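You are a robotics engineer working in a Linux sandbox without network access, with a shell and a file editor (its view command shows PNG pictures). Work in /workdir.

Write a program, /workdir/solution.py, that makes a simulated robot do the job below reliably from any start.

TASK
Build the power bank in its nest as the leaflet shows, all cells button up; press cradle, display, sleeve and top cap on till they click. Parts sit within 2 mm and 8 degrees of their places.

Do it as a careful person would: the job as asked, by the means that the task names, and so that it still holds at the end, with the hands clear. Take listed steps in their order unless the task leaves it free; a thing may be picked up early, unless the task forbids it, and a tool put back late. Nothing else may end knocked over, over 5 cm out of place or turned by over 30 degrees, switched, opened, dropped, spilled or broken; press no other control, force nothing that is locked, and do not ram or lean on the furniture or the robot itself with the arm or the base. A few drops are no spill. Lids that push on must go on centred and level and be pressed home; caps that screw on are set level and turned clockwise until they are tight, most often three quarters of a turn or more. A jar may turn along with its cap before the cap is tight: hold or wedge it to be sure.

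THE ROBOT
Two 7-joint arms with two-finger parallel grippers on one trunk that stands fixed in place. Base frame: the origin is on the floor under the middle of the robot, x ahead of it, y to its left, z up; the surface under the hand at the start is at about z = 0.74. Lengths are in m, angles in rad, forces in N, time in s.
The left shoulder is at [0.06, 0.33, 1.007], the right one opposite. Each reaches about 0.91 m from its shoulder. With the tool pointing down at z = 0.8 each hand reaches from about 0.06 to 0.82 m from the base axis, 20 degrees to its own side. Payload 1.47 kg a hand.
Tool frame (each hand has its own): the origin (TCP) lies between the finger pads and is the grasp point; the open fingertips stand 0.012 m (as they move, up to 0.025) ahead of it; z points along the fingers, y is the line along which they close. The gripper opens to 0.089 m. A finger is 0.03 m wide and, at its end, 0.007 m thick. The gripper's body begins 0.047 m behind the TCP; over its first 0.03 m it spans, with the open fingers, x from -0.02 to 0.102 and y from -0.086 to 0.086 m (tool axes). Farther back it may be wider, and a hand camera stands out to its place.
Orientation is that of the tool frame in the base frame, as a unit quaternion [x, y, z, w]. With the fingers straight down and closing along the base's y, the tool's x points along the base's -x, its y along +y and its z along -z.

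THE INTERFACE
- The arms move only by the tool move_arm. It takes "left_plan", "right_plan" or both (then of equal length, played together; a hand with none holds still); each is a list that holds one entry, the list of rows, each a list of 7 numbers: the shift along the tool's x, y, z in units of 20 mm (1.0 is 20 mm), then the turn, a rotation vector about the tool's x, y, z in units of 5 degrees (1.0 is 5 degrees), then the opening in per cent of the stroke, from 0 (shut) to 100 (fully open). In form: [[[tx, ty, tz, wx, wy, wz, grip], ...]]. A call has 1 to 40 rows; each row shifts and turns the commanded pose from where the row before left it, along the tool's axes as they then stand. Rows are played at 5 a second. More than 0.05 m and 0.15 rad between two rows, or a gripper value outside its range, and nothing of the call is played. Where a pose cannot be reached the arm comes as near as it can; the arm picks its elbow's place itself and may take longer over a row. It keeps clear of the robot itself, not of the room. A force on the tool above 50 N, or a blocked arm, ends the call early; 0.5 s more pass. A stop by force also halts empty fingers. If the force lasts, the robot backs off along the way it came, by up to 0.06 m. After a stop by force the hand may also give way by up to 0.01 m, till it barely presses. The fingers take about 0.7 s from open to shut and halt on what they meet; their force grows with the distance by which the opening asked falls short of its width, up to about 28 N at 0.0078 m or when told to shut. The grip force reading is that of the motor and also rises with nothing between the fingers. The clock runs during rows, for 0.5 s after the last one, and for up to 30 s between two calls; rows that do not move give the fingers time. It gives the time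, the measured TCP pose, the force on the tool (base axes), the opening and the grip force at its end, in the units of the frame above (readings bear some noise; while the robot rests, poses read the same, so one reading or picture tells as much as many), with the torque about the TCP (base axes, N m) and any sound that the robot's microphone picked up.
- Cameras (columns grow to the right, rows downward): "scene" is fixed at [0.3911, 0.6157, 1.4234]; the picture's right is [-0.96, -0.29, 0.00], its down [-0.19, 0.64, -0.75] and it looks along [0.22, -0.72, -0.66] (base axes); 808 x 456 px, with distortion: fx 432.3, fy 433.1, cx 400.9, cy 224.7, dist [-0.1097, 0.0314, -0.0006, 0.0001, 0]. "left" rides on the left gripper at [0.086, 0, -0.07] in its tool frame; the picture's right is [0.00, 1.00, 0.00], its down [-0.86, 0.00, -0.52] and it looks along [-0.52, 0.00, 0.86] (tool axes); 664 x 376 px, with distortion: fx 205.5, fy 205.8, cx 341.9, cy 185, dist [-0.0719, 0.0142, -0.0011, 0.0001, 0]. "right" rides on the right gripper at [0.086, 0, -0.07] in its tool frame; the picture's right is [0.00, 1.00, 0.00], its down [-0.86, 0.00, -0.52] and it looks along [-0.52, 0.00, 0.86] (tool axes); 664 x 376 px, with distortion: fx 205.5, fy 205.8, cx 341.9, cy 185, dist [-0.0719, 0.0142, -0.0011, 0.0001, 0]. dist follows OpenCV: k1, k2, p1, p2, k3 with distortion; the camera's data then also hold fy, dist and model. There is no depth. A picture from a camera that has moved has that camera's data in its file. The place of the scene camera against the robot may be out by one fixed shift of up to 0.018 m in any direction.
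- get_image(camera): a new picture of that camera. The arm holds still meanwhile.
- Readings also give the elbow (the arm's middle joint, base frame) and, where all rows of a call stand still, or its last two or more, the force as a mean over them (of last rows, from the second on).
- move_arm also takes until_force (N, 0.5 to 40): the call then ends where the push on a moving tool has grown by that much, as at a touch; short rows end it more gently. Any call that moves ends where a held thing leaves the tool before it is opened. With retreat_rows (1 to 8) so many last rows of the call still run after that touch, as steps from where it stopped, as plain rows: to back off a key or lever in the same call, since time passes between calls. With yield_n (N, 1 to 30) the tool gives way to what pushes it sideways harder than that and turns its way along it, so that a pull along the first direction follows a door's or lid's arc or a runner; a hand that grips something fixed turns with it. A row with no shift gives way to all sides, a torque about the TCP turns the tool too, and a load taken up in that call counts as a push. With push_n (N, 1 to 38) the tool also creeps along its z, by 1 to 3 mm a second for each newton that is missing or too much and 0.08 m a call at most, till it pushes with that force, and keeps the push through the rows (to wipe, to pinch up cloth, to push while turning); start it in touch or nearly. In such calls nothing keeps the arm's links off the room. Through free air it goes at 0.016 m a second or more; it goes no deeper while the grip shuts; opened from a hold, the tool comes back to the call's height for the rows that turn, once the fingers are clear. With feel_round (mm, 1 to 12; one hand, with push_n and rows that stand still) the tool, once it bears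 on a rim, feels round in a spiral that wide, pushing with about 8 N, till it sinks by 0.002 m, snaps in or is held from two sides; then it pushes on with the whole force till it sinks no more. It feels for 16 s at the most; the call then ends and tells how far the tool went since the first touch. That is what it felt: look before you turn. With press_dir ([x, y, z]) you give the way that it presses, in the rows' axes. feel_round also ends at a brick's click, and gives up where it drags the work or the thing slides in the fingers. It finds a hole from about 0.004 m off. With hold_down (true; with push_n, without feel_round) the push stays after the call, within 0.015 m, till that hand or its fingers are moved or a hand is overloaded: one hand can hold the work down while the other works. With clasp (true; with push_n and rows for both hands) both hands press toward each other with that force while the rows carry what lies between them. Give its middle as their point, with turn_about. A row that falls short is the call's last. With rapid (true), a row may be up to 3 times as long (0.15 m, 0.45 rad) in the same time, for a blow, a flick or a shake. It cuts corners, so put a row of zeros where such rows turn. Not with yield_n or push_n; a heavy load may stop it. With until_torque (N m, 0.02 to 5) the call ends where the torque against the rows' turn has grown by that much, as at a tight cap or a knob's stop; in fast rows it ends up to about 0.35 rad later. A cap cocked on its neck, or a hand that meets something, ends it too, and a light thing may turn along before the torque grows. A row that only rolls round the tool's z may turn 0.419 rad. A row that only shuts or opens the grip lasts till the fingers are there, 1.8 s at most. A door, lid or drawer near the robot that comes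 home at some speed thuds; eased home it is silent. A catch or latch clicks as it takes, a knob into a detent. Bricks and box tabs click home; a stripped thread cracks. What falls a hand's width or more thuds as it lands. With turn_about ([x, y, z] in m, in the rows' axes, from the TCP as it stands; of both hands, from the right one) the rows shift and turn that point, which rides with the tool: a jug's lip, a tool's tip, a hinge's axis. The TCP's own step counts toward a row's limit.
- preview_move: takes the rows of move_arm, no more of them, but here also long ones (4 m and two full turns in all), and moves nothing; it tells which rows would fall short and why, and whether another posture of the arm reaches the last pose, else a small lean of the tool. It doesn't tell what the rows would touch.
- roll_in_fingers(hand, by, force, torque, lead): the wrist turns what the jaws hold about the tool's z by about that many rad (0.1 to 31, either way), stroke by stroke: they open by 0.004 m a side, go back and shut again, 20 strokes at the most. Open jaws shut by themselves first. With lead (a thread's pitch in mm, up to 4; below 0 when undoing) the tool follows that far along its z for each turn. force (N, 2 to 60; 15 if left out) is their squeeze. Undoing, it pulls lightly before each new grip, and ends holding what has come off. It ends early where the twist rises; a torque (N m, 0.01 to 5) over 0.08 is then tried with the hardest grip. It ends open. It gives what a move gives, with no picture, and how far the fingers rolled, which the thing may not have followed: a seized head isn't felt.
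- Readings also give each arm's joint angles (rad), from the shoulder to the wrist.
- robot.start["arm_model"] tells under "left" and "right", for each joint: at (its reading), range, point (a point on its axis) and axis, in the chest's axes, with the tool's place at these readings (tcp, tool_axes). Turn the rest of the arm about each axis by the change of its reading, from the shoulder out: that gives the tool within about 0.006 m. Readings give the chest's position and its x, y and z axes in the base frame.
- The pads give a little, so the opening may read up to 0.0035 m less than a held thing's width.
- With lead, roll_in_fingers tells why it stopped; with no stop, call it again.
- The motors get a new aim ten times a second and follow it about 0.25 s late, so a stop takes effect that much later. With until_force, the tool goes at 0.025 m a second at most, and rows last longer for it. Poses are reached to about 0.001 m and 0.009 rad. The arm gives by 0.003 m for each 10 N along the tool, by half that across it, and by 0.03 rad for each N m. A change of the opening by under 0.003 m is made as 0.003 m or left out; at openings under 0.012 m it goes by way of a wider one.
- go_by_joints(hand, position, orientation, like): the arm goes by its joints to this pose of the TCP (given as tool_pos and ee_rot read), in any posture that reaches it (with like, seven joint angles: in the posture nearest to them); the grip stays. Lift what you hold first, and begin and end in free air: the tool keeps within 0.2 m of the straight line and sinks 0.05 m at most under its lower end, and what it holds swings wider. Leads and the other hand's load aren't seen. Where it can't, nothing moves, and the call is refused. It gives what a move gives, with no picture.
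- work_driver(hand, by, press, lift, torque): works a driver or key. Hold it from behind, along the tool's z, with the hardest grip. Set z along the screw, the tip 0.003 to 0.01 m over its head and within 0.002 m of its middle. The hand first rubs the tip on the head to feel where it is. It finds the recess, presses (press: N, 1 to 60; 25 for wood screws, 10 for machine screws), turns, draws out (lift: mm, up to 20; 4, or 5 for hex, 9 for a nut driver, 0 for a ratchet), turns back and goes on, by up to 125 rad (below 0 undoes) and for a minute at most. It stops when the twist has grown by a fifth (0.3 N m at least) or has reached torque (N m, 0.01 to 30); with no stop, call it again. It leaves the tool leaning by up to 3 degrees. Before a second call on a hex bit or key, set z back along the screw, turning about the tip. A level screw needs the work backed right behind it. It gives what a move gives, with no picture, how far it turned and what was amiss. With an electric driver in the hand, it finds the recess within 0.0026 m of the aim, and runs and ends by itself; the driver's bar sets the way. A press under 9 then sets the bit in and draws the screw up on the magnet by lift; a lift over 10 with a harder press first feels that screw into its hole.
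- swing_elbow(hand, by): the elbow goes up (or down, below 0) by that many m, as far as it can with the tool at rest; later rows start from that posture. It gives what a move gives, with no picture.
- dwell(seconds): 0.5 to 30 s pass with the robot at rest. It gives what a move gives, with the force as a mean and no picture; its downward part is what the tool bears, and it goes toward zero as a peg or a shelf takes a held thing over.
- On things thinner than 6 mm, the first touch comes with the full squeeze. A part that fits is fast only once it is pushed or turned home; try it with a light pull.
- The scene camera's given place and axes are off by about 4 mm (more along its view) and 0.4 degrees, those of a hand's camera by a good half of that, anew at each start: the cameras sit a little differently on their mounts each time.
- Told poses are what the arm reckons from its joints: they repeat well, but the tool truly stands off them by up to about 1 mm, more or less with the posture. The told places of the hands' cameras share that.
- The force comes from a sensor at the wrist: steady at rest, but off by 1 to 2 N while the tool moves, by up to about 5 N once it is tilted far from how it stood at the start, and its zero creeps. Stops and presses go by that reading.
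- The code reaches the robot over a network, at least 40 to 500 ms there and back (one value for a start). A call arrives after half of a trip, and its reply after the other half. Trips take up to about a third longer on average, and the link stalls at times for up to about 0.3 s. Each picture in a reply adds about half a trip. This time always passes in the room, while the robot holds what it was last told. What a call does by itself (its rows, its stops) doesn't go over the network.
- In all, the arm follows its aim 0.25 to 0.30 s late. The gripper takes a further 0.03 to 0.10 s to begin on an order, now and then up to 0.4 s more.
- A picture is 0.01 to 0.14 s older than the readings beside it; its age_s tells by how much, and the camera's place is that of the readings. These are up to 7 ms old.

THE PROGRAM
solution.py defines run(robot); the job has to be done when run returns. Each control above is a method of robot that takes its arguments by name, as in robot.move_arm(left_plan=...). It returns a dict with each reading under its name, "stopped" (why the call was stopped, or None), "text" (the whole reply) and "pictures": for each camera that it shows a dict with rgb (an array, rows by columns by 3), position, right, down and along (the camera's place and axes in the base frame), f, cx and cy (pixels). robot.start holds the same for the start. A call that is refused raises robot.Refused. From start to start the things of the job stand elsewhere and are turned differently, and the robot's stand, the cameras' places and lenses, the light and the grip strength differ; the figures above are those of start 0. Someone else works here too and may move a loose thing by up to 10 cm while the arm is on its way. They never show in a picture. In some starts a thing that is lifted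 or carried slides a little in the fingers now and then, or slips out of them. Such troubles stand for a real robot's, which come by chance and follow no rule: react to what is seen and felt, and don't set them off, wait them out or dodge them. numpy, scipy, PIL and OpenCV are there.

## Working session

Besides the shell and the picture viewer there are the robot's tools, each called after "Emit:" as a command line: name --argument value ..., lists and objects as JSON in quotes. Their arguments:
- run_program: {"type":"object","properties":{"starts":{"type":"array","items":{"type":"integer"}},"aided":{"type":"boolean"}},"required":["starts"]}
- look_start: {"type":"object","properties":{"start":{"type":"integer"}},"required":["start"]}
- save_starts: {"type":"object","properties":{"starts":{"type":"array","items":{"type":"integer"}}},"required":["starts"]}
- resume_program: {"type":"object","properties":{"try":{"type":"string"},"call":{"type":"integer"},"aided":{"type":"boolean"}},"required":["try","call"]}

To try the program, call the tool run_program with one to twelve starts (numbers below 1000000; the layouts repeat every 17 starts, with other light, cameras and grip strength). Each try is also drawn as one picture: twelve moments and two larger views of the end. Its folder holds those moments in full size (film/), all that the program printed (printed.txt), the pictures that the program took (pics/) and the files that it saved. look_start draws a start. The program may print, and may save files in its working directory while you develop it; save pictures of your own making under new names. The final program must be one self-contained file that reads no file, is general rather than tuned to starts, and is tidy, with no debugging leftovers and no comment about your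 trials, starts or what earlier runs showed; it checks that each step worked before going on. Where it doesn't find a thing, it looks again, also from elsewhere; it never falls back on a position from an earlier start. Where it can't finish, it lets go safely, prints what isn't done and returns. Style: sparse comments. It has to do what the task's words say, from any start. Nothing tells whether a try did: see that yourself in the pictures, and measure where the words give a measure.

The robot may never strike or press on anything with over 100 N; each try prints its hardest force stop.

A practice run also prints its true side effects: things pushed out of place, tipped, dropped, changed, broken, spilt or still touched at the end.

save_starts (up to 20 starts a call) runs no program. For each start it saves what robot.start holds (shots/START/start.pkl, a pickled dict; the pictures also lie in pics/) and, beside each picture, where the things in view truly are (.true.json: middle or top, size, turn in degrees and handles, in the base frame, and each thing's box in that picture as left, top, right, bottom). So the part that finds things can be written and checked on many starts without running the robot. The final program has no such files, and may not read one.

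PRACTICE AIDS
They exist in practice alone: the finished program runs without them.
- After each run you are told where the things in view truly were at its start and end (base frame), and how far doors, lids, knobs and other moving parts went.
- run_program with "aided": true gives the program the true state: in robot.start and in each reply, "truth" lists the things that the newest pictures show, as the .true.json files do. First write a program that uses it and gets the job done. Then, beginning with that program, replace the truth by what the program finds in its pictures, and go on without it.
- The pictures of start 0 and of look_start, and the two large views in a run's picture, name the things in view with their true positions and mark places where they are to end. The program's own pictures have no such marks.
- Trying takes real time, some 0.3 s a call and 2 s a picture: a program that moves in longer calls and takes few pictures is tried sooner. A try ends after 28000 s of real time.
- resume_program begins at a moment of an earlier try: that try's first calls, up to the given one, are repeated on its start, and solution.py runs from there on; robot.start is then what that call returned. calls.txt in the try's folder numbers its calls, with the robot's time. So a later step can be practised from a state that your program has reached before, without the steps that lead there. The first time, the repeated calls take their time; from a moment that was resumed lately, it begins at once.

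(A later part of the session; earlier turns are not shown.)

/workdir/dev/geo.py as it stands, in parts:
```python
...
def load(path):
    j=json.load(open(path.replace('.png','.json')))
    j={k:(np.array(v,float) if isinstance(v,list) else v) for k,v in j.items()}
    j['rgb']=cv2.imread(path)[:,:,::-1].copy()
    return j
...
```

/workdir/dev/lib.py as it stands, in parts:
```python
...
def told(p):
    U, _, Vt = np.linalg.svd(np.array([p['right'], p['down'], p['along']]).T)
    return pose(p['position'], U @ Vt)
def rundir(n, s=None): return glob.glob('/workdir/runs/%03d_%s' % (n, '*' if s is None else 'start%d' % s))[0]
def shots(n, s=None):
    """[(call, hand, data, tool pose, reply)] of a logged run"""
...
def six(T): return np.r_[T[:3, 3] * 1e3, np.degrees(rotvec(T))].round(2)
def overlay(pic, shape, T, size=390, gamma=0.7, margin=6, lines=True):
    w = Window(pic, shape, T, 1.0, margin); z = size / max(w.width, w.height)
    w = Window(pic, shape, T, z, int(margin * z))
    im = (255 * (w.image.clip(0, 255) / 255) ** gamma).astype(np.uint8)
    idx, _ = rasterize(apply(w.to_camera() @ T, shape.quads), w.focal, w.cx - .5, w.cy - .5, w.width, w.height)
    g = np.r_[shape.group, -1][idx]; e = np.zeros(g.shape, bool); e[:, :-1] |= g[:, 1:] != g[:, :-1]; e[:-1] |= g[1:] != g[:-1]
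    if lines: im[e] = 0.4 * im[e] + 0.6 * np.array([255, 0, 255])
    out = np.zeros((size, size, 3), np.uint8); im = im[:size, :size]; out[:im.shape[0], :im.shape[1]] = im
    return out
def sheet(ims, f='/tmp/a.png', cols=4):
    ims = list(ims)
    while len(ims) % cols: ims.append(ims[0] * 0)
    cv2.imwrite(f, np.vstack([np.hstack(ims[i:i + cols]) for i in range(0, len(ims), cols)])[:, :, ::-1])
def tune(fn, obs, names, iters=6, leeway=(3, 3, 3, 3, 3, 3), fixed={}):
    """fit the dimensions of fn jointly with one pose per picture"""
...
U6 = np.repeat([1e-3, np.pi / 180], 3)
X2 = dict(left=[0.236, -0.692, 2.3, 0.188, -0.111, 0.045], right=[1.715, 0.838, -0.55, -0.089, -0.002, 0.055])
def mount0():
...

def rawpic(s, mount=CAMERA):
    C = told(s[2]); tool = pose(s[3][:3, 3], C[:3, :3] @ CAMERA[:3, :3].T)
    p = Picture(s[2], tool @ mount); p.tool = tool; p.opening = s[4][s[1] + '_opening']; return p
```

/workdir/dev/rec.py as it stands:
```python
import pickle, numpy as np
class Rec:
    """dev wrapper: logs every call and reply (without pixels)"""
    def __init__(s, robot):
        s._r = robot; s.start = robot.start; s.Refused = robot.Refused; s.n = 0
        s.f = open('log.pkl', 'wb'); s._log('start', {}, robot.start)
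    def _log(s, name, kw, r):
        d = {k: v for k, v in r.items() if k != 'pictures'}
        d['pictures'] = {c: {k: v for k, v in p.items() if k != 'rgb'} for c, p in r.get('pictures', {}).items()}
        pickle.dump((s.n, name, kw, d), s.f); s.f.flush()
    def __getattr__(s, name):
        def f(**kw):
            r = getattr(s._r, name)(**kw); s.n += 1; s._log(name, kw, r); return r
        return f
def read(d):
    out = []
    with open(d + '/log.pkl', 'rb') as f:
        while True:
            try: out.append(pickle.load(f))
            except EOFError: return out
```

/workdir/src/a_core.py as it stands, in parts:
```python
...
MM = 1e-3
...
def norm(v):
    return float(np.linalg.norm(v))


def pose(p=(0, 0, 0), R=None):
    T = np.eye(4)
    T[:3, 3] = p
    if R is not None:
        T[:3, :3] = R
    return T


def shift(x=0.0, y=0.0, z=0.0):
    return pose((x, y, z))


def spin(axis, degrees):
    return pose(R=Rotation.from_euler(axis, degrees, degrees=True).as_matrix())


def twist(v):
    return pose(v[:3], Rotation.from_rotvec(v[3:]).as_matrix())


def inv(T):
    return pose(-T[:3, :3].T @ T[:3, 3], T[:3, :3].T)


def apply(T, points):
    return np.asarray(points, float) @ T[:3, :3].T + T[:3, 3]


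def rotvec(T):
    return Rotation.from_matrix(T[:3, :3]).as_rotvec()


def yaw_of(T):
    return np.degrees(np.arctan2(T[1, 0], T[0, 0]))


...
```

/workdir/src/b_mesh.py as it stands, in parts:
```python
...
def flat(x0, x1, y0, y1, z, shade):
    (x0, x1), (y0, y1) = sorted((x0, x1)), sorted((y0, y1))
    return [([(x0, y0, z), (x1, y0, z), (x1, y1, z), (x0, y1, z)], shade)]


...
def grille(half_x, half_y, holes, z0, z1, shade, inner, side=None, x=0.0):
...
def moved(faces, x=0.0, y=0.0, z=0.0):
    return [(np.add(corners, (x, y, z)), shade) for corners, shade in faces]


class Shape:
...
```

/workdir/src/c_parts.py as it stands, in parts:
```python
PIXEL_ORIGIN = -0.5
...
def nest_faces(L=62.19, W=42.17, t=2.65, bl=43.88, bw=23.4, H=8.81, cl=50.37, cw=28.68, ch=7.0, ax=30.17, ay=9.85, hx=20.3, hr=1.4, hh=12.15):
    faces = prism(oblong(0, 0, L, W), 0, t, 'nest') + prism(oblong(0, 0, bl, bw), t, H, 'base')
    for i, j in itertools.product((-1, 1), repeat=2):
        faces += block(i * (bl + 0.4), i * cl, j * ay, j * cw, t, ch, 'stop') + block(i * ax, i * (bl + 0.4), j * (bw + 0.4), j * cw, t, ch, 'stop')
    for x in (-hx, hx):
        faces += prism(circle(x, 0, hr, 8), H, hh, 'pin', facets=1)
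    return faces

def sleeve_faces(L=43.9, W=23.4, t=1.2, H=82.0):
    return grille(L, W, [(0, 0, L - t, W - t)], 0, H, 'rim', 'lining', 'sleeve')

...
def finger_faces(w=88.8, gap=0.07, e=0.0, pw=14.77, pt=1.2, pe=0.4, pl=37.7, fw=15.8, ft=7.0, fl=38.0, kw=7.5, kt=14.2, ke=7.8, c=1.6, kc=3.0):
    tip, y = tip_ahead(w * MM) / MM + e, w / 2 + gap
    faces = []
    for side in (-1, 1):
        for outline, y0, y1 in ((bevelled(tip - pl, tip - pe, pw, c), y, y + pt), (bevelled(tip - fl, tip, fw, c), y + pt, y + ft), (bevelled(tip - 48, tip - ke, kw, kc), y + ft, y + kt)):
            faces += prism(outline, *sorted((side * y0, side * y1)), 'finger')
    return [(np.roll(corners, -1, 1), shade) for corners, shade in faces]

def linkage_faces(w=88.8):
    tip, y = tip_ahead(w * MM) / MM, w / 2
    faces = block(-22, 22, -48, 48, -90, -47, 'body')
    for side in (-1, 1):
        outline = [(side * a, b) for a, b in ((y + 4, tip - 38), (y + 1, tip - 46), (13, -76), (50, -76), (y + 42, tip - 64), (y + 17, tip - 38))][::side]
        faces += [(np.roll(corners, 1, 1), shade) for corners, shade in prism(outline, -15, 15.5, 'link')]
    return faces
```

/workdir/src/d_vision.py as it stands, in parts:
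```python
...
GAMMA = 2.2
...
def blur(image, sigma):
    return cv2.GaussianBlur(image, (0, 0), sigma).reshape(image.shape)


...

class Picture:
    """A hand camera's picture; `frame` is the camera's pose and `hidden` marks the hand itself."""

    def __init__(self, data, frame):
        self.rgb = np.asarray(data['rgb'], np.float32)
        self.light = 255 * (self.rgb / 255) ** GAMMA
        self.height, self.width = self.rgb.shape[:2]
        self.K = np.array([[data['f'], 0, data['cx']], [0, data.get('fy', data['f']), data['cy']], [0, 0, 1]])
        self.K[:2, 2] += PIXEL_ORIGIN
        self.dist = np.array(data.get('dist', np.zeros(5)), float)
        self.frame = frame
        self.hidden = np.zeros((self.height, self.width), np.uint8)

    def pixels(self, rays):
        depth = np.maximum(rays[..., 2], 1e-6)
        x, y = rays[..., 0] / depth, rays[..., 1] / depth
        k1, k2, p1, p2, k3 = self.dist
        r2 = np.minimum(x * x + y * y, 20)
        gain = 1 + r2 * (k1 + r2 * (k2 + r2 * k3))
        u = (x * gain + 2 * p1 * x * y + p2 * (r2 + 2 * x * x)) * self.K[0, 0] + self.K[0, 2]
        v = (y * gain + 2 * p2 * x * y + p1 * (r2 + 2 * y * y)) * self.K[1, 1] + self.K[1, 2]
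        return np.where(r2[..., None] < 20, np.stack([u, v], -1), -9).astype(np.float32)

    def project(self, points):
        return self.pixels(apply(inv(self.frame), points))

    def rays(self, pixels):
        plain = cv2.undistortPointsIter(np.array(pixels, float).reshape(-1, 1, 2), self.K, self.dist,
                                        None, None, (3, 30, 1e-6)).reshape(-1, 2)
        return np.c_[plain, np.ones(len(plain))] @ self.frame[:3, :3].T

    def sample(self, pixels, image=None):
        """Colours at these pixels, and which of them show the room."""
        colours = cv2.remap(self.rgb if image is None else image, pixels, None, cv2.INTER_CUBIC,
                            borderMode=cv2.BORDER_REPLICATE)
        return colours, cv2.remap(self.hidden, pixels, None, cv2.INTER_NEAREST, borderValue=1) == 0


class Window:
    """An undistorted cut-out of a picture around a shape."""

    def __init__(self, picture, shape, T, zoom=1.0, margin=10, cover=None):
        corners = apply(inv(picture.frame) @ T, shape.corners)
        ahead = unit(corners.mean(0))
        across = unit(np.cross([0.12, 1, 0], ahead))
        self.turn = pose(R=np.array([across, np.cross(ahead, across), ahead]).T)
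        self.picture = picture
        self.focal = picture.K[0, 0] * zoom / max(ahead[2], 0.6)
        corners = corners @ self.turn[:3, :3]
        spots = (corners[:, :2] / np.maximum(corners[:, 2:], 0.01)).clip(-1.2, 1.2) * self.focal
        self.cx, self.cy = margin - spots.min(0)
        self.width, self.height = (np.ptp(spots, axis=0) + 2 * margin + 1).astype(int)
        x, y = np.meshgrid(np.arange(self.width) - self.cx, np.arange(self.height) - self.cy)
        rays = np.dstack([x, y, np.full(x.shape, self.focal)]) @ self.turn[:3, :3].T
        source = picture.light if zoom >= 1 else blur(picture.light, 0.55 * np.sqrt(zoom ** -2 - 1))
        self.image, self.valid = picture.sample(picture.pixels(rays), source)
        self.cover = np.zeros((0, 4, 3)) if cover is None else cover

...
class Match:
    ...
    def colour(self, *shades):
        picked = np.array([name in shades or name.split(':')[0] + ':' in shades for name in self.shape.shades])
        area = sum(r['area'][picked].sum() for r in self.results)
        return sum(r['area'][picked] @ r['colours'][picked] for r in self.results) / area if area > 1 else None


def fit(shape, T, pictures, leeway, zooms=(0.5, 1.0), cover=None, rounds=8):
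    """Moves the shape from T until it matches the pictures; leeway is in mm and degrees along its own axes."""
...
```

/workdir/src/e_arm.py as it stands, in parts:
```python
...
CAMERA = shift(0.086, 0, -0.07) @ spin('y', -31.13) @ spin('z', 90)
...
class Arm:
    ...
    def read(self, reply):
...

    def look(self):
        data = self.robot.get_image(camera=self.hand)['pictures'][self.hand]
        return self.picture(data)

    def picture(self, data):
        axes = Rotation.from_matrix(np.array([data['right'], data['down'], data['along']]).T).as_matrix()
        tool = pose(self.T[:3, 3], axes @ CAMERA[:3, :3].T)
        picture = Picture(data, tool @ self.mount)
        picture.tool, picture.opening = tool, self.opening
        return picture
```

View /tmp/a.png

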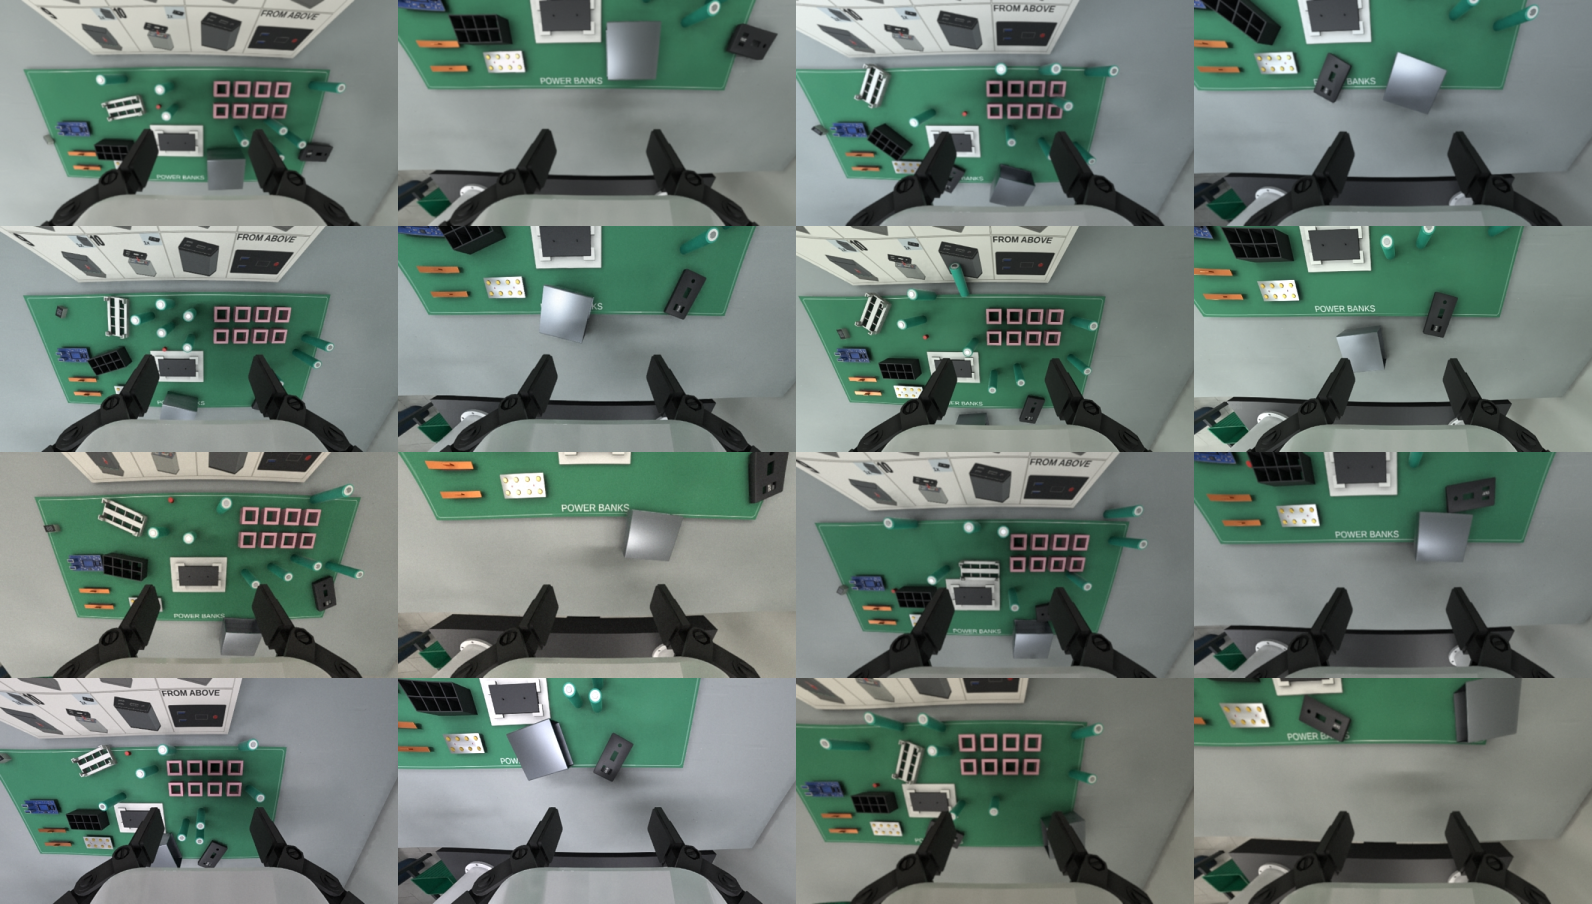

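```bash
cd /workdir && python3 - <<'E'
import re
s=open('src/c_parts.py').read()
s=re.sub(r"def finger_faces\(.*\):","def finger_faces(w=88.8, gap=0.0, e=0.0, pw=14.71, pt=1.5, pe=0.3, pl=37.7, fw=16.1, ft=6.9, fl=38.0, kw=7.8, kt=14.03, ke=7.8, c=1.68, kc=3.0):",s)
s=re.sub(r"def nest_faces\(.*\):","def nest_faces(L=61.55, W=41.7, t=3.5, bl=43.57, bw=23.58, H=9.8, cl=49.9, cw=29.6, ch=8.1, ax=30.3, ay=9.85, hx=20.5, hr=1.5, hh=14.0):",s)
open('src/c_parts.py','w').write(s)
s=open('src/d_vision.py').read()
a=s.index("class Picture:"); b=s.index("class Window:")
s=s[:a]+'''class Picture:
    """A hand camera's picture; `frame` is the camera's pose and `hand` the gripper's faces in the room."""

    def __init__(self, data, tool, mount, opening):
        self.light = 255 * (np.asarray(data['rgb'], np.float32) / 255) ** GAMMA
        self.focal = np.array([data['f'], data.get('fy', data['f'])])
        self.centre = np.array([data['cx'], data['cy']]) + PIXEL_ORIGIN
        self.dist = data.get('dist', np.zeros(5))
        self.tool, self.frame, self.opening = tool, tool @ mount, opening
        self.hand = apply(tool, Shape(finger_faces(opening / MM) + linkage_faces(opening / MM)).quads)

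    def pixels(self, rays):
        depth = np.maximum(rays[..., 2], 1e-6)
        x, y = rays[..., 0] / depth, rays[..., 1] / depth
        k1, k2, p1, p2, k3 = self.dist
        r2 = np.minimum(x * x + y * y, 20)
        gain = 1 + r2 * (k1 + r2 * (k2 + r2 * k3))
        bent = np.stack([x * gain + 2 * p1 * x * y + p2 * (r2 + 2 * x * x),
                         y * gain + 2 * p2 * x * y + p1 * (r2 + 2 * y * y)], -1)
        return np.where(r2[..., None] < 20, bent * self.focal + self.centre, -9).astype(np.float32)

    def sample(self, rays, image):
        """Colours along these rays of the camera's frame, and which of them lie in the picture."""
        pixels = self.pixels(rays)
        inside = ((pixels >= 0) & (pixels <= np.array(image.shape[1::-1]) - 1)).all(-1)
        return cv2.remap(image, pixels, None, cv2.INTER_CUBIC, borderMode=cv2.BORDER_REPLICATE), inside


'''+s[b:]
s=s.replace("picture.K[0, 0] * zoom","picture.focal[0] * zoom").replace("picture.sample(picture.pixels(rays), source)","picture.sample(rays, source)")
s=s.replace("self.cover = np.zeros((0, 4, 3)) if cover is None else cover","self.cover = picture.hand if cover is None else np.concatenate([picture.hand, cover])")
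open('src/d_vision.py','w').write(s)
s=open('src/e_arm.py').read()
a=s.index("    def look(self):")
s=s[:a]+'''    def look(self):
        data = self.robot.get_image(camera=self.hand)['pictures'][self.hand]
        axes = Rotation.from_matrix(np.array([data['right'], data['down'], data['along']]).T).as_matrix()
        return Picture(data, pose(self.T[:3, 3], axes @ CAMERA[:3, :3].T), self.mount, self.opening)
'''
open('src/e_arm.py','w').write(s)
s=open('dev/lib.py').read()
a=s.index("X2 = dict")
s=s[:a]+'''def rawpic(s, mount=CAMERA):
    C = told(s[2]); tool = pose(s[3][:3, 3], C[:3, :3] @ CAMERA[:3, :3].T)
    return Picture(s[2], tool, mount, s[4][s[1] + '_opening'])
def log6(T): return np.r_[T[:3, 3], rotvec(T)]
def fingercal(ss):
    out = []
    for s in ss:
        p = rawpic(s); p.hand = apply(p.tool, Shape(linkage_faces(p.opening / MM)).quads)
        m = fit(Shape(finger_faces(p.opening / MM)), p.tool, [p], (4, 4, 4, .02, .02, .2)); out.append(log6(inv(m.T) @ p.tool))
    return twist(np.median(out, 0)) @ CAMERA
def survey(st):
    """calibrated survey pictures and all truth items of a recorded start"""
    n = 6 if st < 9 else 7; S = shots(n, st); f = '/tmp/mount%d.pkl' % st
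    if not os.path.exists(f): pickle.dump({h: fingercal([s for s in S if s[1] == h][:4:3]) for h in ('left', 'right')}, open(f, 'wb'))
    M = pickle.load(open(f, 'rb')); truth = []
    for c, name, kw, r in read(rundir(n, st)):
        for t in r.get('truth', []):
            if not any(u['name'] == t['name'] and norm(np.subtract(u['centre'], t['centre'])) < 0.008 for u in truth): truth.append(t)
    return [rawpic(s, M[h]) for h in M for s in [s for s in S if s[1] == h][:4]], truth
'''
s=s.replace("im = (255 * (w.image.clip(0, 255) / 255) ** gamma)","im = (255 * (w.image.clip(0, 255) / 255) ** (gamma / GAMMA))")
open('dev/lib.py','w').write(s)
E
cat > /tmp/t.py <<'E'
import sys; sys.path.insert(0,'/workdir/dev')
from lib import *
for st in range(17):
    ps,tr=survey(st); M=pickle.load(open('/tmp/mount%d.pkl'%st,'rb'))
    print(st,len(tr),[six(M[h]@inv(CAMERA))[[0,1,2,5]] for h in M],[[t['centre'],t['size'],t['yaw'],t['tilt']] for t in tr if t['name'] in('metal sleeve','top cap')])
E
python3 /tmp/t.py
```

```text
0 16 [array([ 2.96, -0.75, -2.51, -0.08]), array([ 1.18, -0.2 , -1.75, -0.23])] []
1 16 [array([ 0.12,  1.59, -3.41, -0.09]), array([-1.11, -0.25,  2.25,  0.04])] []
2 16 [array([-1.2 ,  0.17,  4.81,  0.11]), array([-1.01,  1.72,  1.22,  0.06])] []
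3 17 [array([ 1.77, -2.28, -1.44,  0.01]), array([-0.65,  1.7 ,  1.51, -0.11])] [[[0.45, -0.187, 0.769], [0.088, 0.047, 0.082], -139.0, 90]]
4 16 [array([-1.44, -2.  , -2.31, -0.04]), array([ 0.43,  0.23, -1.24,  0.05])] []
5 17 [array([ 0.25,  0.55, -1.19, -0.34]), array([-0.1 ,  1.28, -0.7 ,  0.15])] [[[0.446, -0.134, 0.769], [0.088, 0.047, 0.082], -14.0, 90]]
6 16 [array([ 2.34, -0.65, -2.02,  0.22]), array([-3.  ,  0.48,  2.33,  0.28])] []
7 16 [array([ 0.82,  1.44, -0.24,  0.32]), array([-0.74,  0.46,  0.45, -0.03])] []
8 17 [array([ 0.68, -0.36, -4.08,  0.21]), array([-0.76,  1.22, -3.04,  0.1 ])] [[[0.505, -0.145, 0.769], [0.088, 0.047, 0.082], 57.0, 90]]
9 18 [array([-2.69,  1.67,  0.63, -0.37]), array([-2.47,  1.79, -1.43, -0.22])] [[[0.508, -0.149, 0.769], [0.088, 0.047, 0.082], 2.0, 90], [[0.535, -0.389, 0.751], [0.088, 0.047, 0.013], -99.0, 6]]
10 16 [array([-1.59,  0.8 ,  1.81, -0.02]), array([-3.81, -1.83,  3.28,  0.05])] []
11 17 [array([-0.46, -1.29,  2.81, -0.23]), array([-2.3 ,  1.17, -2.42, -0.15])] [[[0.445, -0.032, 0.769], [0.088, 0.047, 0.082], -15.0, 90]]
12 16 [array([-0.39, -2.43,  3.28,  0.12]), array([ 1.36,  0.16, -1.77, -0.12])] []
13 17 [array([ 1.31, -0.18, -0.04,  0.07]), array([-1.92, -0.93,  2.27,  0.2 ])] [[[0.457, -0.186, 0.767], [0.088, 0.047, 0.082], 85.0, 85]]
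14 17 [array([-1.26, -0.11,  1.15,  0.38]), array([-1.43, -0.03,  5.4 ,  0.18])] [[[0.455, -0.175, 0.769], [0.088, 0.047, 0.082], 88.0, 90]]
15 16 [array([ 1.77, -1.45, -1.18,  0.12]), array([ 1.58, -1.95, -5.97,  0.06])] []
16 17 [array([-1.68,  2.07,  0.45, -0.2 ]), array([-0.32, -0.37,  1.47, -0.05])] [[[0.544, -0.244, 0.769], [0.088, 0.047, 0.082], 12.0, 90]]
```

```bash
cd /workdir && cat > /tmp/t.py <<'E'
import sys; sys.path.insert(0,'/workdir/dev')
from lib import *
sh=Shape(sleeve_faces()); obs=[]; ims=[]
for st in (3,5,8,9,11,13,14):
    ps,tr=survey(st); t=[t for t in tr if t['name']=='metal sleeve'][0]
    best=None
    for dy in (0,90):
        T=pose(t['centre'])@spin('z',t['yaw']+dy)@spin('x',90)@shift(z=-.041)
        m=fit(sh,T,[ps[i] for i in (3,4,7)],(3,3,3,5,5,5))
        if best is None or m.score>best.score: best=m; bd=dy
    print(st,bd,best.score,apply(best.T,sh.middle),t['centre'])
    obs+=[(ps[i],best.T) for i in (3,4,7)]
s2,o=tune(sleeve_faces,obs,'W t H'.split(),iters=4,leeway=(1,1,1,.5,.5,.5))
sheet([overlay(a[0],s2,a[1],lines=l,size=260) for a in o[:12] for l in (0,1)],cols=6)
E
python3 /tmp/t.py
```

```text
3 0 0.73452514 [ 0.449 -0.188  0.767] [0.45, -0.187, 0.769]
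5 0 0.7770207 [ 0.446 -0.134  0.768] [0.446, -0.134, 0.769]
8 0 0.7005118 [ 0.505 -0.143  0.768] [0.505, -0.145, 0.769]
9 0 0.7664374 [ 0.509 -0.149  0.768] [0.508, -0.149, 0.769]
11 0 0.7623193 [ 0.445 -0.032  0.769] [0.445, -0.032, 0.769]
13 0 0.6110725 [ 0.457 -0.184  0.766] [0.457, -0.186, 0.767]
14 0 0.6586861 [ 0.455 -0.174  0.769] [0.455, -0.175, 0.769]
sleeve_faces score [0.74 0.85 0.73 0.69 0.88 0.73 0.69 0.82 0.66 0.65 0.87 0.75 0.69 0.85 0.78 0.52 0.78 0.65 0.56 0.82 0.7 ] last step 0.16 
   W=23.81(0.01), t=2.01(0.02), H=82.77(0.02)
```

View /tmp/a.png

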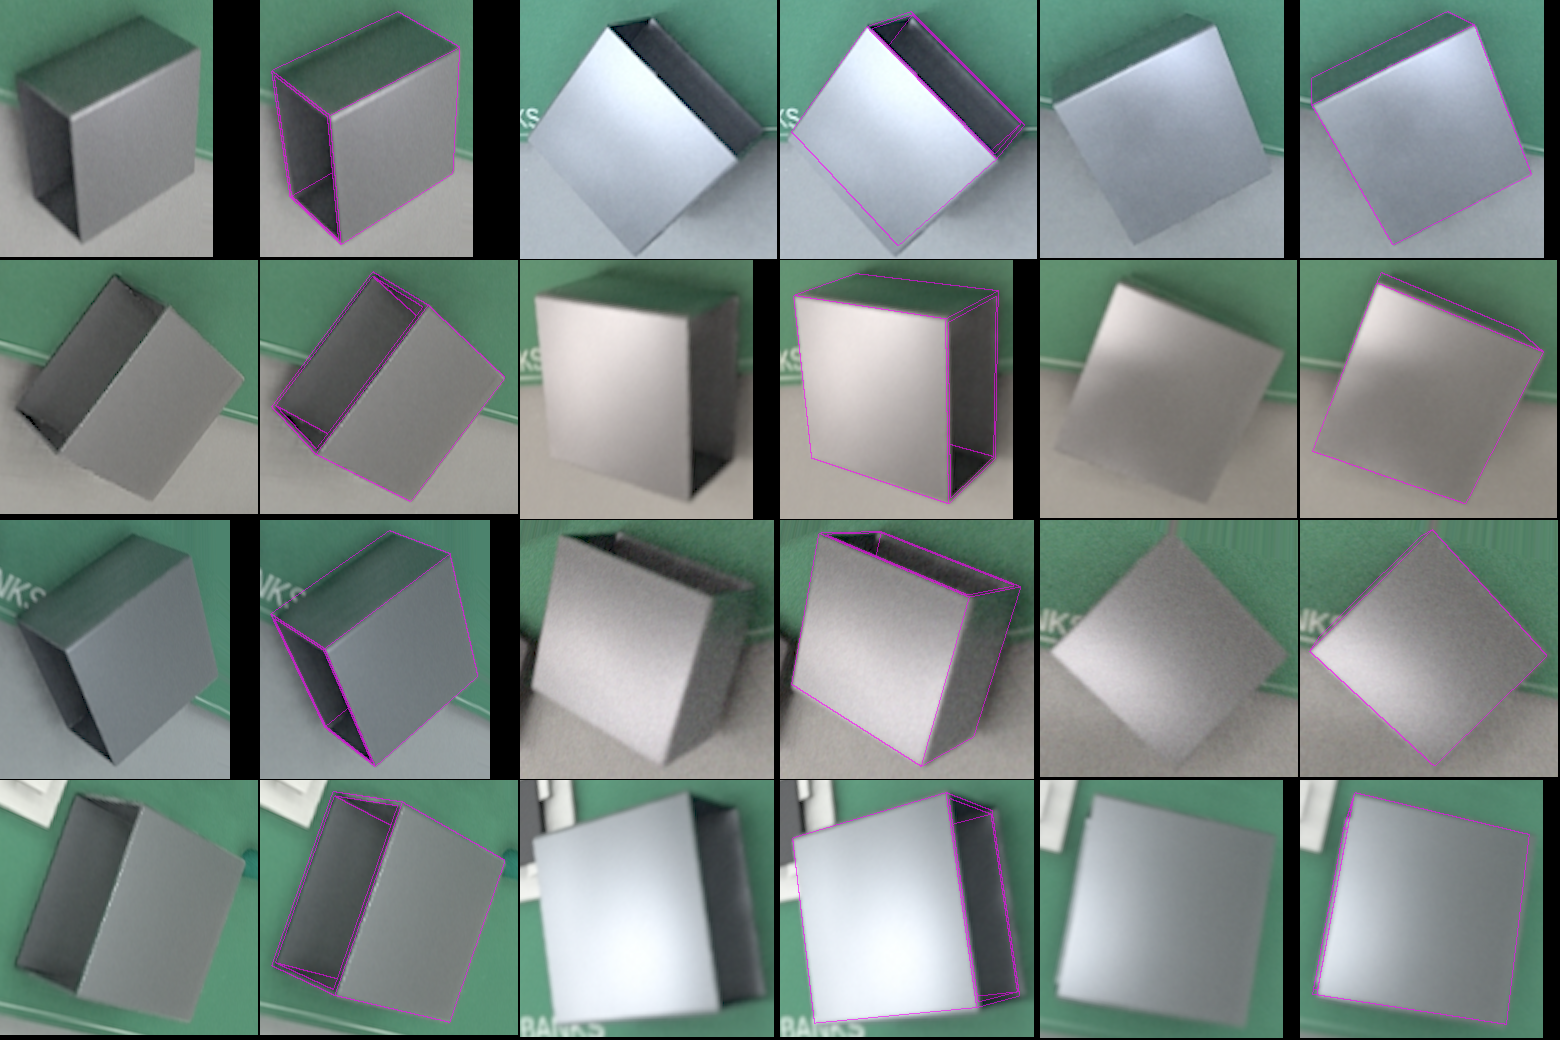

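```bash
cd /workdir && cat > dev/col1.py <<'E'
import sys; sys.path.insert(0,'/workdir/dev')
from lib import *
import collections
K={'contact plate':(plate_faces,['plate','pad']),'lithium cell':(cell_faces,['wrap:','shoulder','ring','pole']),'cell spacer':(spacer_faces,['spacer','spacer:']),'contact bar':(bar_faces,['bar']),
'charging board':(board_faces,['board','port:','mouth']),'power button cap':(button_faces,['button','button:']),'cell cradle':(cradle_faces,['cradle','cradle:','pocket:']),'charge display':(display_faces,['screen','case:']),'nest':(nest_faces,['nest','base'])}
SH={k:Shape(v[0]()) for k,v in K.items()}
D=collections.defaultdict(list); SC=collections.defaultdict(list)
def lab(c): 
    c=np.log(c+.02); return np.array([c.mean(),c[0]-c[1],c[2]-c[1]])
for st in range(17):
    ps,tr=survey(st); pl=tr[0]['centre']
    tr=[t for t in tr if t['name']!='lithium cell']+[t for t in tr if t['name']=='lithium cell'][:3]+[dict(name='nest',centre=[pl[0]+.075,pl[1]-.13,.753],yaw=-90,tilt=0)]
    for p in ps:
        L=p.light; g=(L[...,1]>2*L[...,0])&(L[...,1]>1.3*L[...,2]); p.mat=np.median(L[g],0)
        X,Y=np.meshgrid(np.arange(.33,.42,.01),np.arange(-.1,.1,.01)+p.frame[1,3]); c,v=p.sample(apply(inv(p.frame),np.dstack([X,Y,X*0+.74])),L)
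        if p.frame[0,3]<.6: D['rawtable/mat'].append(np.median(c[v],0)/p.mat); D['rawmat'].append(p.mat)
    for t in tr:
        if t['name'] not in K or t['tilt']>3: continue
        sh=SH[t['name']]; T=pose(t['centre'])@spin('z',t['yaw'])@pose(-sh.middle)
        for p in sorted(ps,key=lambda p:norm(p.frame[:3,3]-T[:3,3]))[:3]:
            m=fit(sh,T,[p],(2,2,.5,.1,.1,2),zooms=(1,),rounds=4)
            if m.score>.1: SC[t['name']].append(m.score)
            if m.score>.3:
                for s in K[t['name']][1]:
                    c=m.colour(s)
                    if c is not None: D[s].append(lab(255*(c/255)**GAMMA/p.mat*[.11,.55,.24]))
for k,v in D.items(): print('%-13s'%k,len(v),np.median(v,0).round(2),np.percentile(v,3,0).round(2),np.percentile(v,97,0).round(2))
for k,v in SC.items(): print(k,np.percentile(v,[3,20,50,80,97]).round(2))
E
time python3 dev/col1.py
```

```text
rawtable/mat  68 [5.69 1.47 2.65] [4.37 1.13 2.01] [8.32 2.04 3.68]
rawmat        68 [10.38 45.08 23.34] [ 6.77 29.05 13.93] [15.78 61.9  36.95]
plate         51 [ 0.73 -0.22 -0.23] [ 0.1  -0.33 -0.36] [ 1.33 -0.13 -0.15]
pad           51 [ 0.24 -0.01 -1.11] [-0.75 -0.25 -1.47] [ 0.9   0.14 -0.37]
spacer        37 [ 0.8  -0.2  -0.28] [ 0.56 -0.28 -0.33] [ 1.02 -0.12 -0.25]
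spacer:       37 [ 0.35 -0.24 -0.32] [-0.5  -0.36 -0.39] [ 0.73 -0.14 -0.27]
bar           96 [ 0.05  0.57 -1.01] [-0.9  -0.2  -1.15] [ 0.77  0.78 -0.55]
board         34 [-1.19 -0.71  0.43] [-1.44 -0.81  0.28] [-0.79 -0.47  0.59]
port:         34 [-1.75 -1.12  0.18] [-2.07 -1.55  0.02] [-1.22 -0.34  0.55]
mouth         31 [-1.18 -0.64  0.34] [-2.97 -1.08 -0.07] [ 0.48 -0.2   0.69]
button        35 [-0.62  1.25 -0.42] [-1.02  0.92 -0.47] [-0.28  1.64 -0.31]
button:       35 [-1.31  1.07 -0.52] [-1.63  0.65 -0.7 ] [-0.87  1.38 -0.35]
cradle        42 [-1.86 -0.27 -0.22] [-2.26 -0.36 -0.26] [-1.46 -0.18 -0.17]
cradle:       42 [-2.64 -0.47 -0.34] [-3.07 -0.57 -0.41] [-2.03 -0.31 -0.28]
pocket:       42 [-3.77 -0.19 -0.14] [-3.91 -0.49 -0.35] [-3.5 -0.  -0. ]
screen        32 [-1.55 -0.37 -0.27] [-2.57 -0.55 -0.39] [ 0.52 -0.18 -0.19]
case:         32 [-1.17 -0.49 -0.44] [-1.81 -0.91 -0.65] [-0.18 -0.25 -0.29]
wrap:         111 [-1.87 -1.83 -0.66] [-2.44 -2.1  -0.74] [-1.2  -1.29 -0.53]
shoulder      105 [-0.71 -1.63 -0.51] [-1.46 -3.2  -0.63] [-0.1  -0.99 -0.42]
ring          103 [ 0.83 -0.29 -0.29] [ 0.32 -0.39 -0.35] [ 1.09 -0.2  -0.26]
pole          103 [ 0.36 -0.19 -0.24] [-0.47 -0.27 -0.31] [ 1.25 -0.1  -0.17]
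nest          46 [ 0.64 -0.22 -0.27] [ 0.43 -0.28 -0.32] [ 0.89 -0.15 -0.24]
base          43 [-1.66 -0.23 -0.2 ] [-2.   -0.3  -0.24] [-1.45 -0.18 -0.16]
contact plate [0.73 0.76 0.78 0.8  0.82]
cell spacer [0.61 0.79 0.82 0.84 0.85]
contact bar [0.7  0.77 0.84 0.87 0.88]
charging board [0.49 0.5  0.53 0.56 0.59]
power button cap [0.65 0.68 0.76 0.79 0.81]
cell cradle [0.56 0.7  0.72 0.77 0.8 ]
charge display [0.39 0.43 0.55 0.61 0.68]
lithium cell [0.46 0.64 0.7  0.75 0.81]
nest [0.73 0.82 0.84 0.86 0.87]
real	0m19.816s
user	0m19.379s
sys	0m0.202s
```

```bash
cd /workdir && cat > /tmp/t.py <<'E'
import sys; sys.path.insert(0,'/workdir/dev')
from lib import *
def ramp(v,a,b): return np.clip((v-a)/(b-a),0,1)
def tones(p):
    L=blur(p.light,.7); g=(L[...,1]>2*L[...,0])&(L[...,1]>1.3*L[...,2]); L=L*np.float32([.137,.55,.31])/np.median(L[g],0)
    s=L.sum(2)+.03; r,g,b=((L+.01)/s[...,None]).transpose(2,0,1); lum=np.log(s)
    grey=ramp(np.maximum(np.maximum(r,g),b),.46,.40)
    f=np.dstack([lum,4*g]); e=np.sqrt((cv2.Sobel(f,-1,1,0)**2+cv2.Sobel(f,-1,0,1)**2).sum(2))/8
    return dict(teal=ramp((b-r)/g,.34,.42)*ramp(g-b,.05,.12),mat=ramp(g,.45,.5)*ramp((b-r)/g,.42,.34),red=ramp(r,.5,.6),pink=ramp(r-g,.08,.16)*ramp(b-g,-.02,.02)*ramp(r,.62,.56),
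      blue=ramp(b,.42,.5),white=grey*ramp(lum,1.1,1.6),dark=ramp(g,.5,.42)*ramp(b,.48,.4)*ramp(lum,.3,-.2),edge=ramp(e,.015,.06))
ims=[]
for st,i in ((8,6),(12,6),(3,5),(9,2)):
    ps,tr=survey(st); p=ps[i]; t=tones(p)
    ims+=[(255*(p.light/255)**(1/2.2)).astype(np.uint8),(255*np.dstack([t['red']+t['pink']*.5,t['teal'],t['blue']+t['pink']*.5]).clip(0,1)).astype(np.uint8),(255*np.dstack([t['white'],t['edge']*.6,t['dark']])).astype(np.uint8)]
sheet(ims,cols=3)
E
python3 /tmp/t.py
```

```text
(no output)
```

View /tmp/a.png

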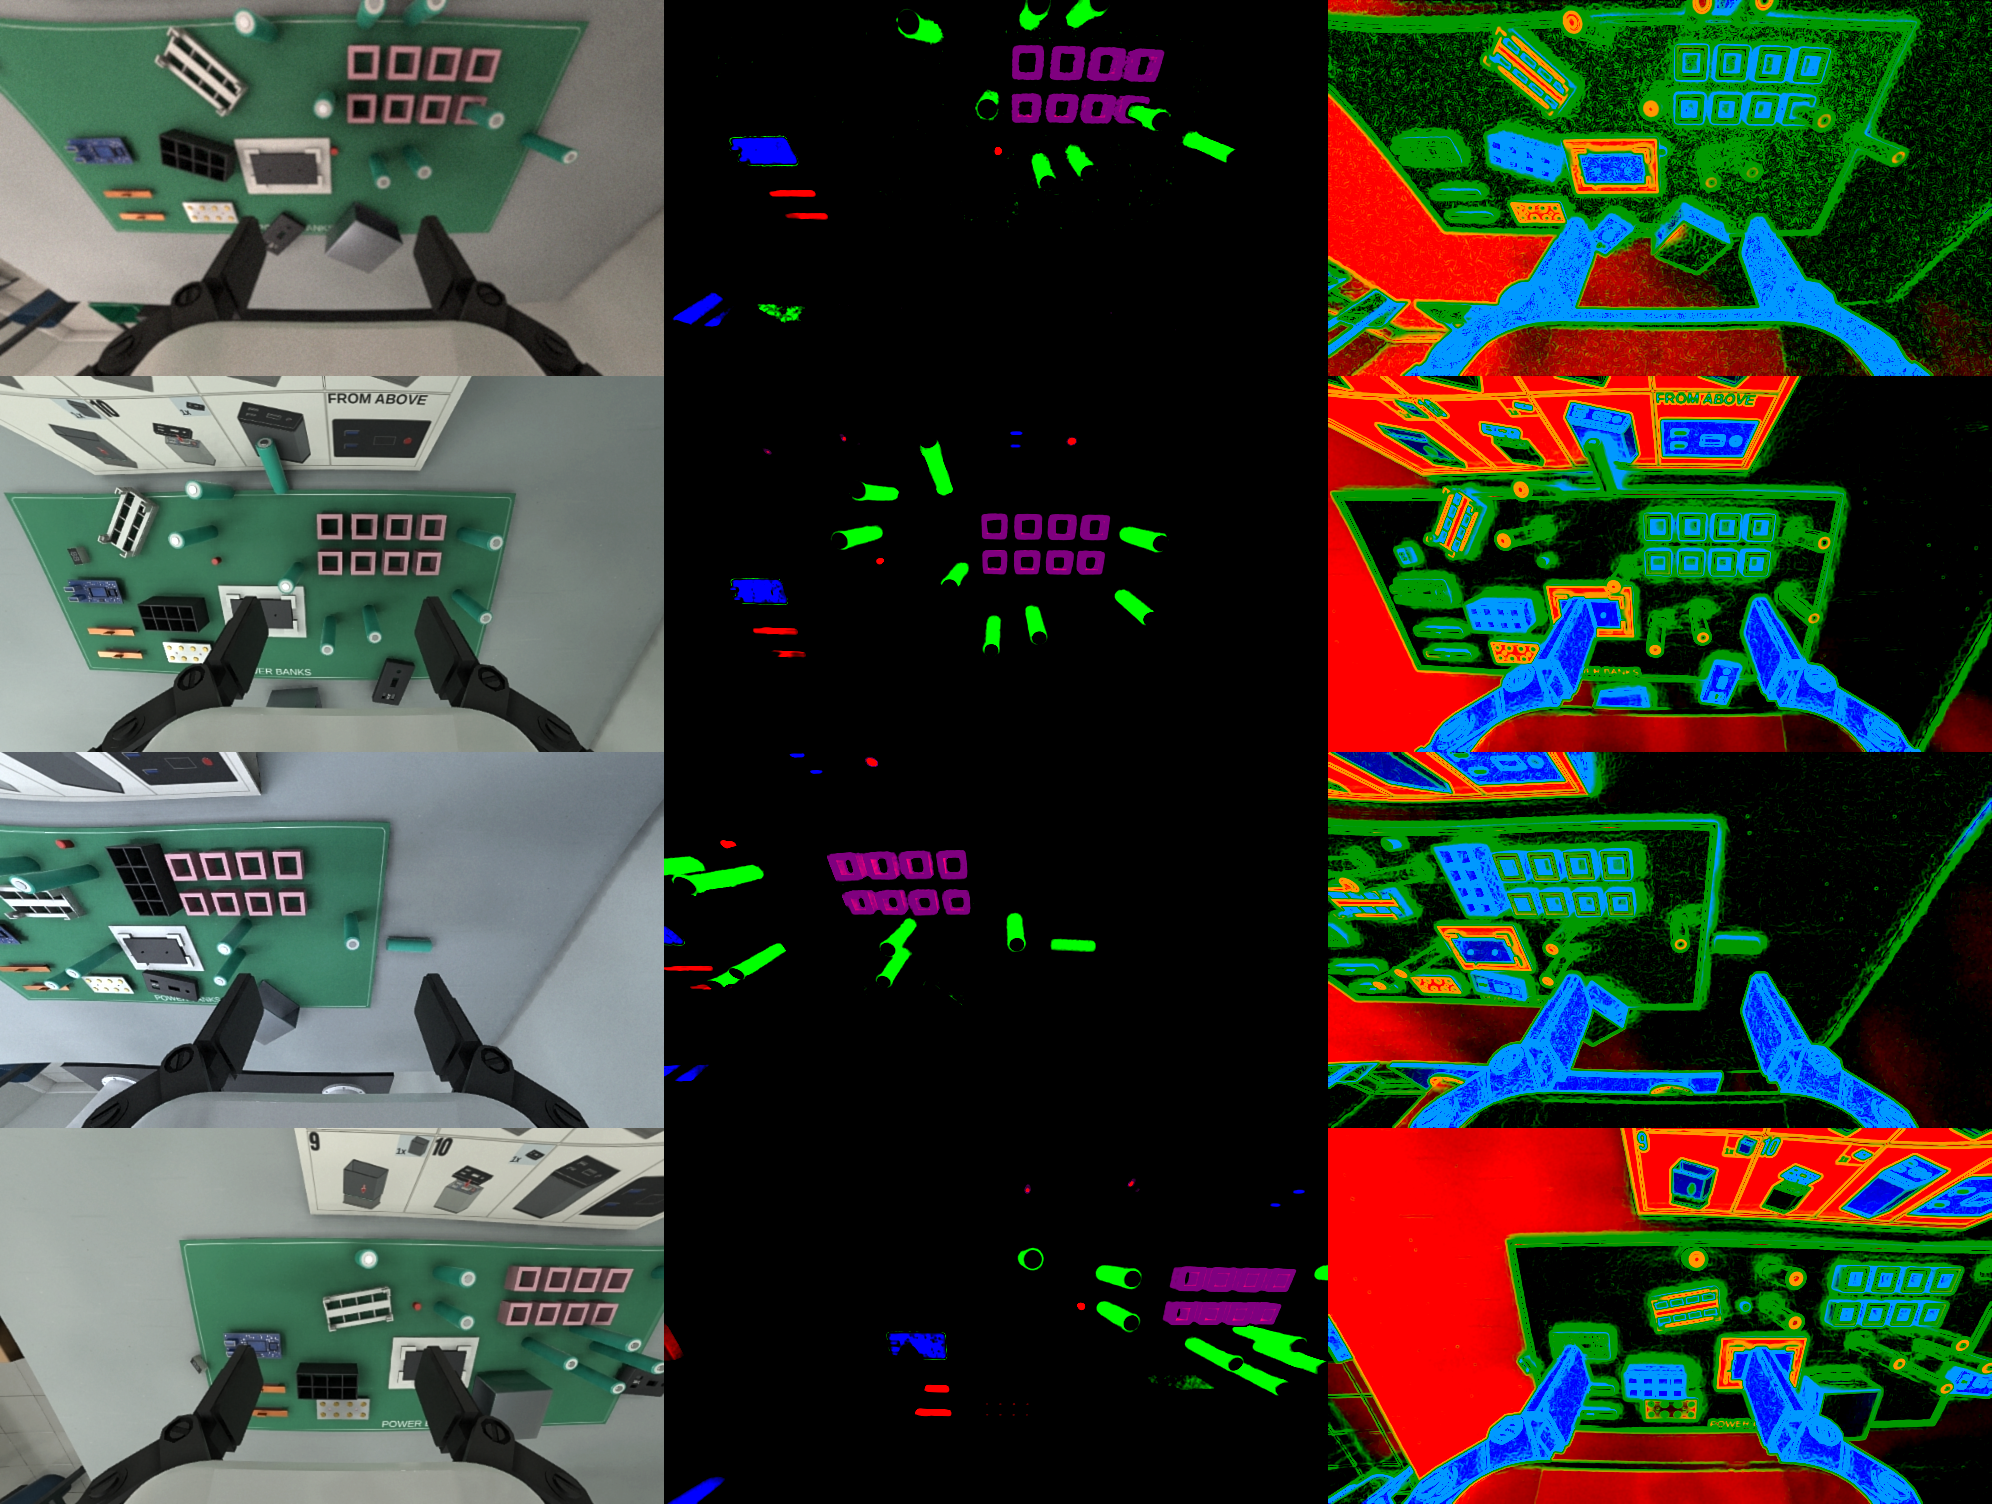

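```bash
cd /workdir && cat > /tmp/t.py <<'E'
import sys; sys.path.insert(0,'/workdir/dev')
from lib import *
def rack_faces(px=40.,py=42.,o=15.,i=10.,H=22.):
    return [f for a in range(4) for b in range(2) for f in moved(grille(o,o,[(0,0,i,i)],0,H,'rack','well'),(a-1.5)*px,(b-.5)*py)]
def leaf_faces(L=210.,H=297.):
    return flat(-L,L,0,H,0,'paper')
obs=[];ims=[]
for st in (9,11,15,13):
    ps,tr=survey(st); pl=tr[0]['centre']; N=np.array([pl[0]+.075,pl[1]-.13,.746])
    m=fit(Shape(rack_faces()),pose(N+[.125,-.165,0])@spin('z',-90),[ps[5],ps[6]],(9,9,.1,.01,.01,1),zooms=(.25,.5,1)); print(st,m.score,m.T[:3,3]-N,yaw_of(m.T)); obs+=[(ps[5],m.T),(ps[6],m.T)]
    if st in(9,15):
      for i in (2,6):
        T=pose(N+[.193,0,-.006])@spin('z',-90)@spin('x',62)
        X,Y=np.meshgrid(np.arange(-.24,.24,.0004),np.arange(.07,-.02,-.0004)); c,v=ps[i].sample(apply(inv(ps[i].frame)@T,np.dstack([X,Y,0*X])),ps[i].light)
        im=(255*(c.clip(0)/255)**(1/2.2)*v[...,None]).astype(np.uint8); im[175]=255,0,255; im[:,75::175]=255,0,255; ims.append(im)
sh,o=tune(rack_faces,obs,'px py o i H'.split(),iters=6,leeway=(.3,.3,.1,.01,.01,.1))
sheet(ims,cols=1)
E
python3 /tmp/t.py
```

```text
9 0.39765745 [ 0.124 -0.156  0.   ] -90.13744015974882
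11 0.36433142 [ 0.125 -0.163 -0.   ] -90.13599971400008
15 0.34897125 [ 0.123 -0.162  0.   ] -89.69576478360906
13 0.3991713 [ 0.127 -0.163  0.   ] -89.97671600901211
rack_faces score [0.44 0.5  0.47 0.46 0.38 0.49 0.42 0.37] last step 0.4 
   px=40.43(0.02), py=45.06(0.02), o=12.89(0.02), i=12.70(0.01), H=22.15(0.05)
```

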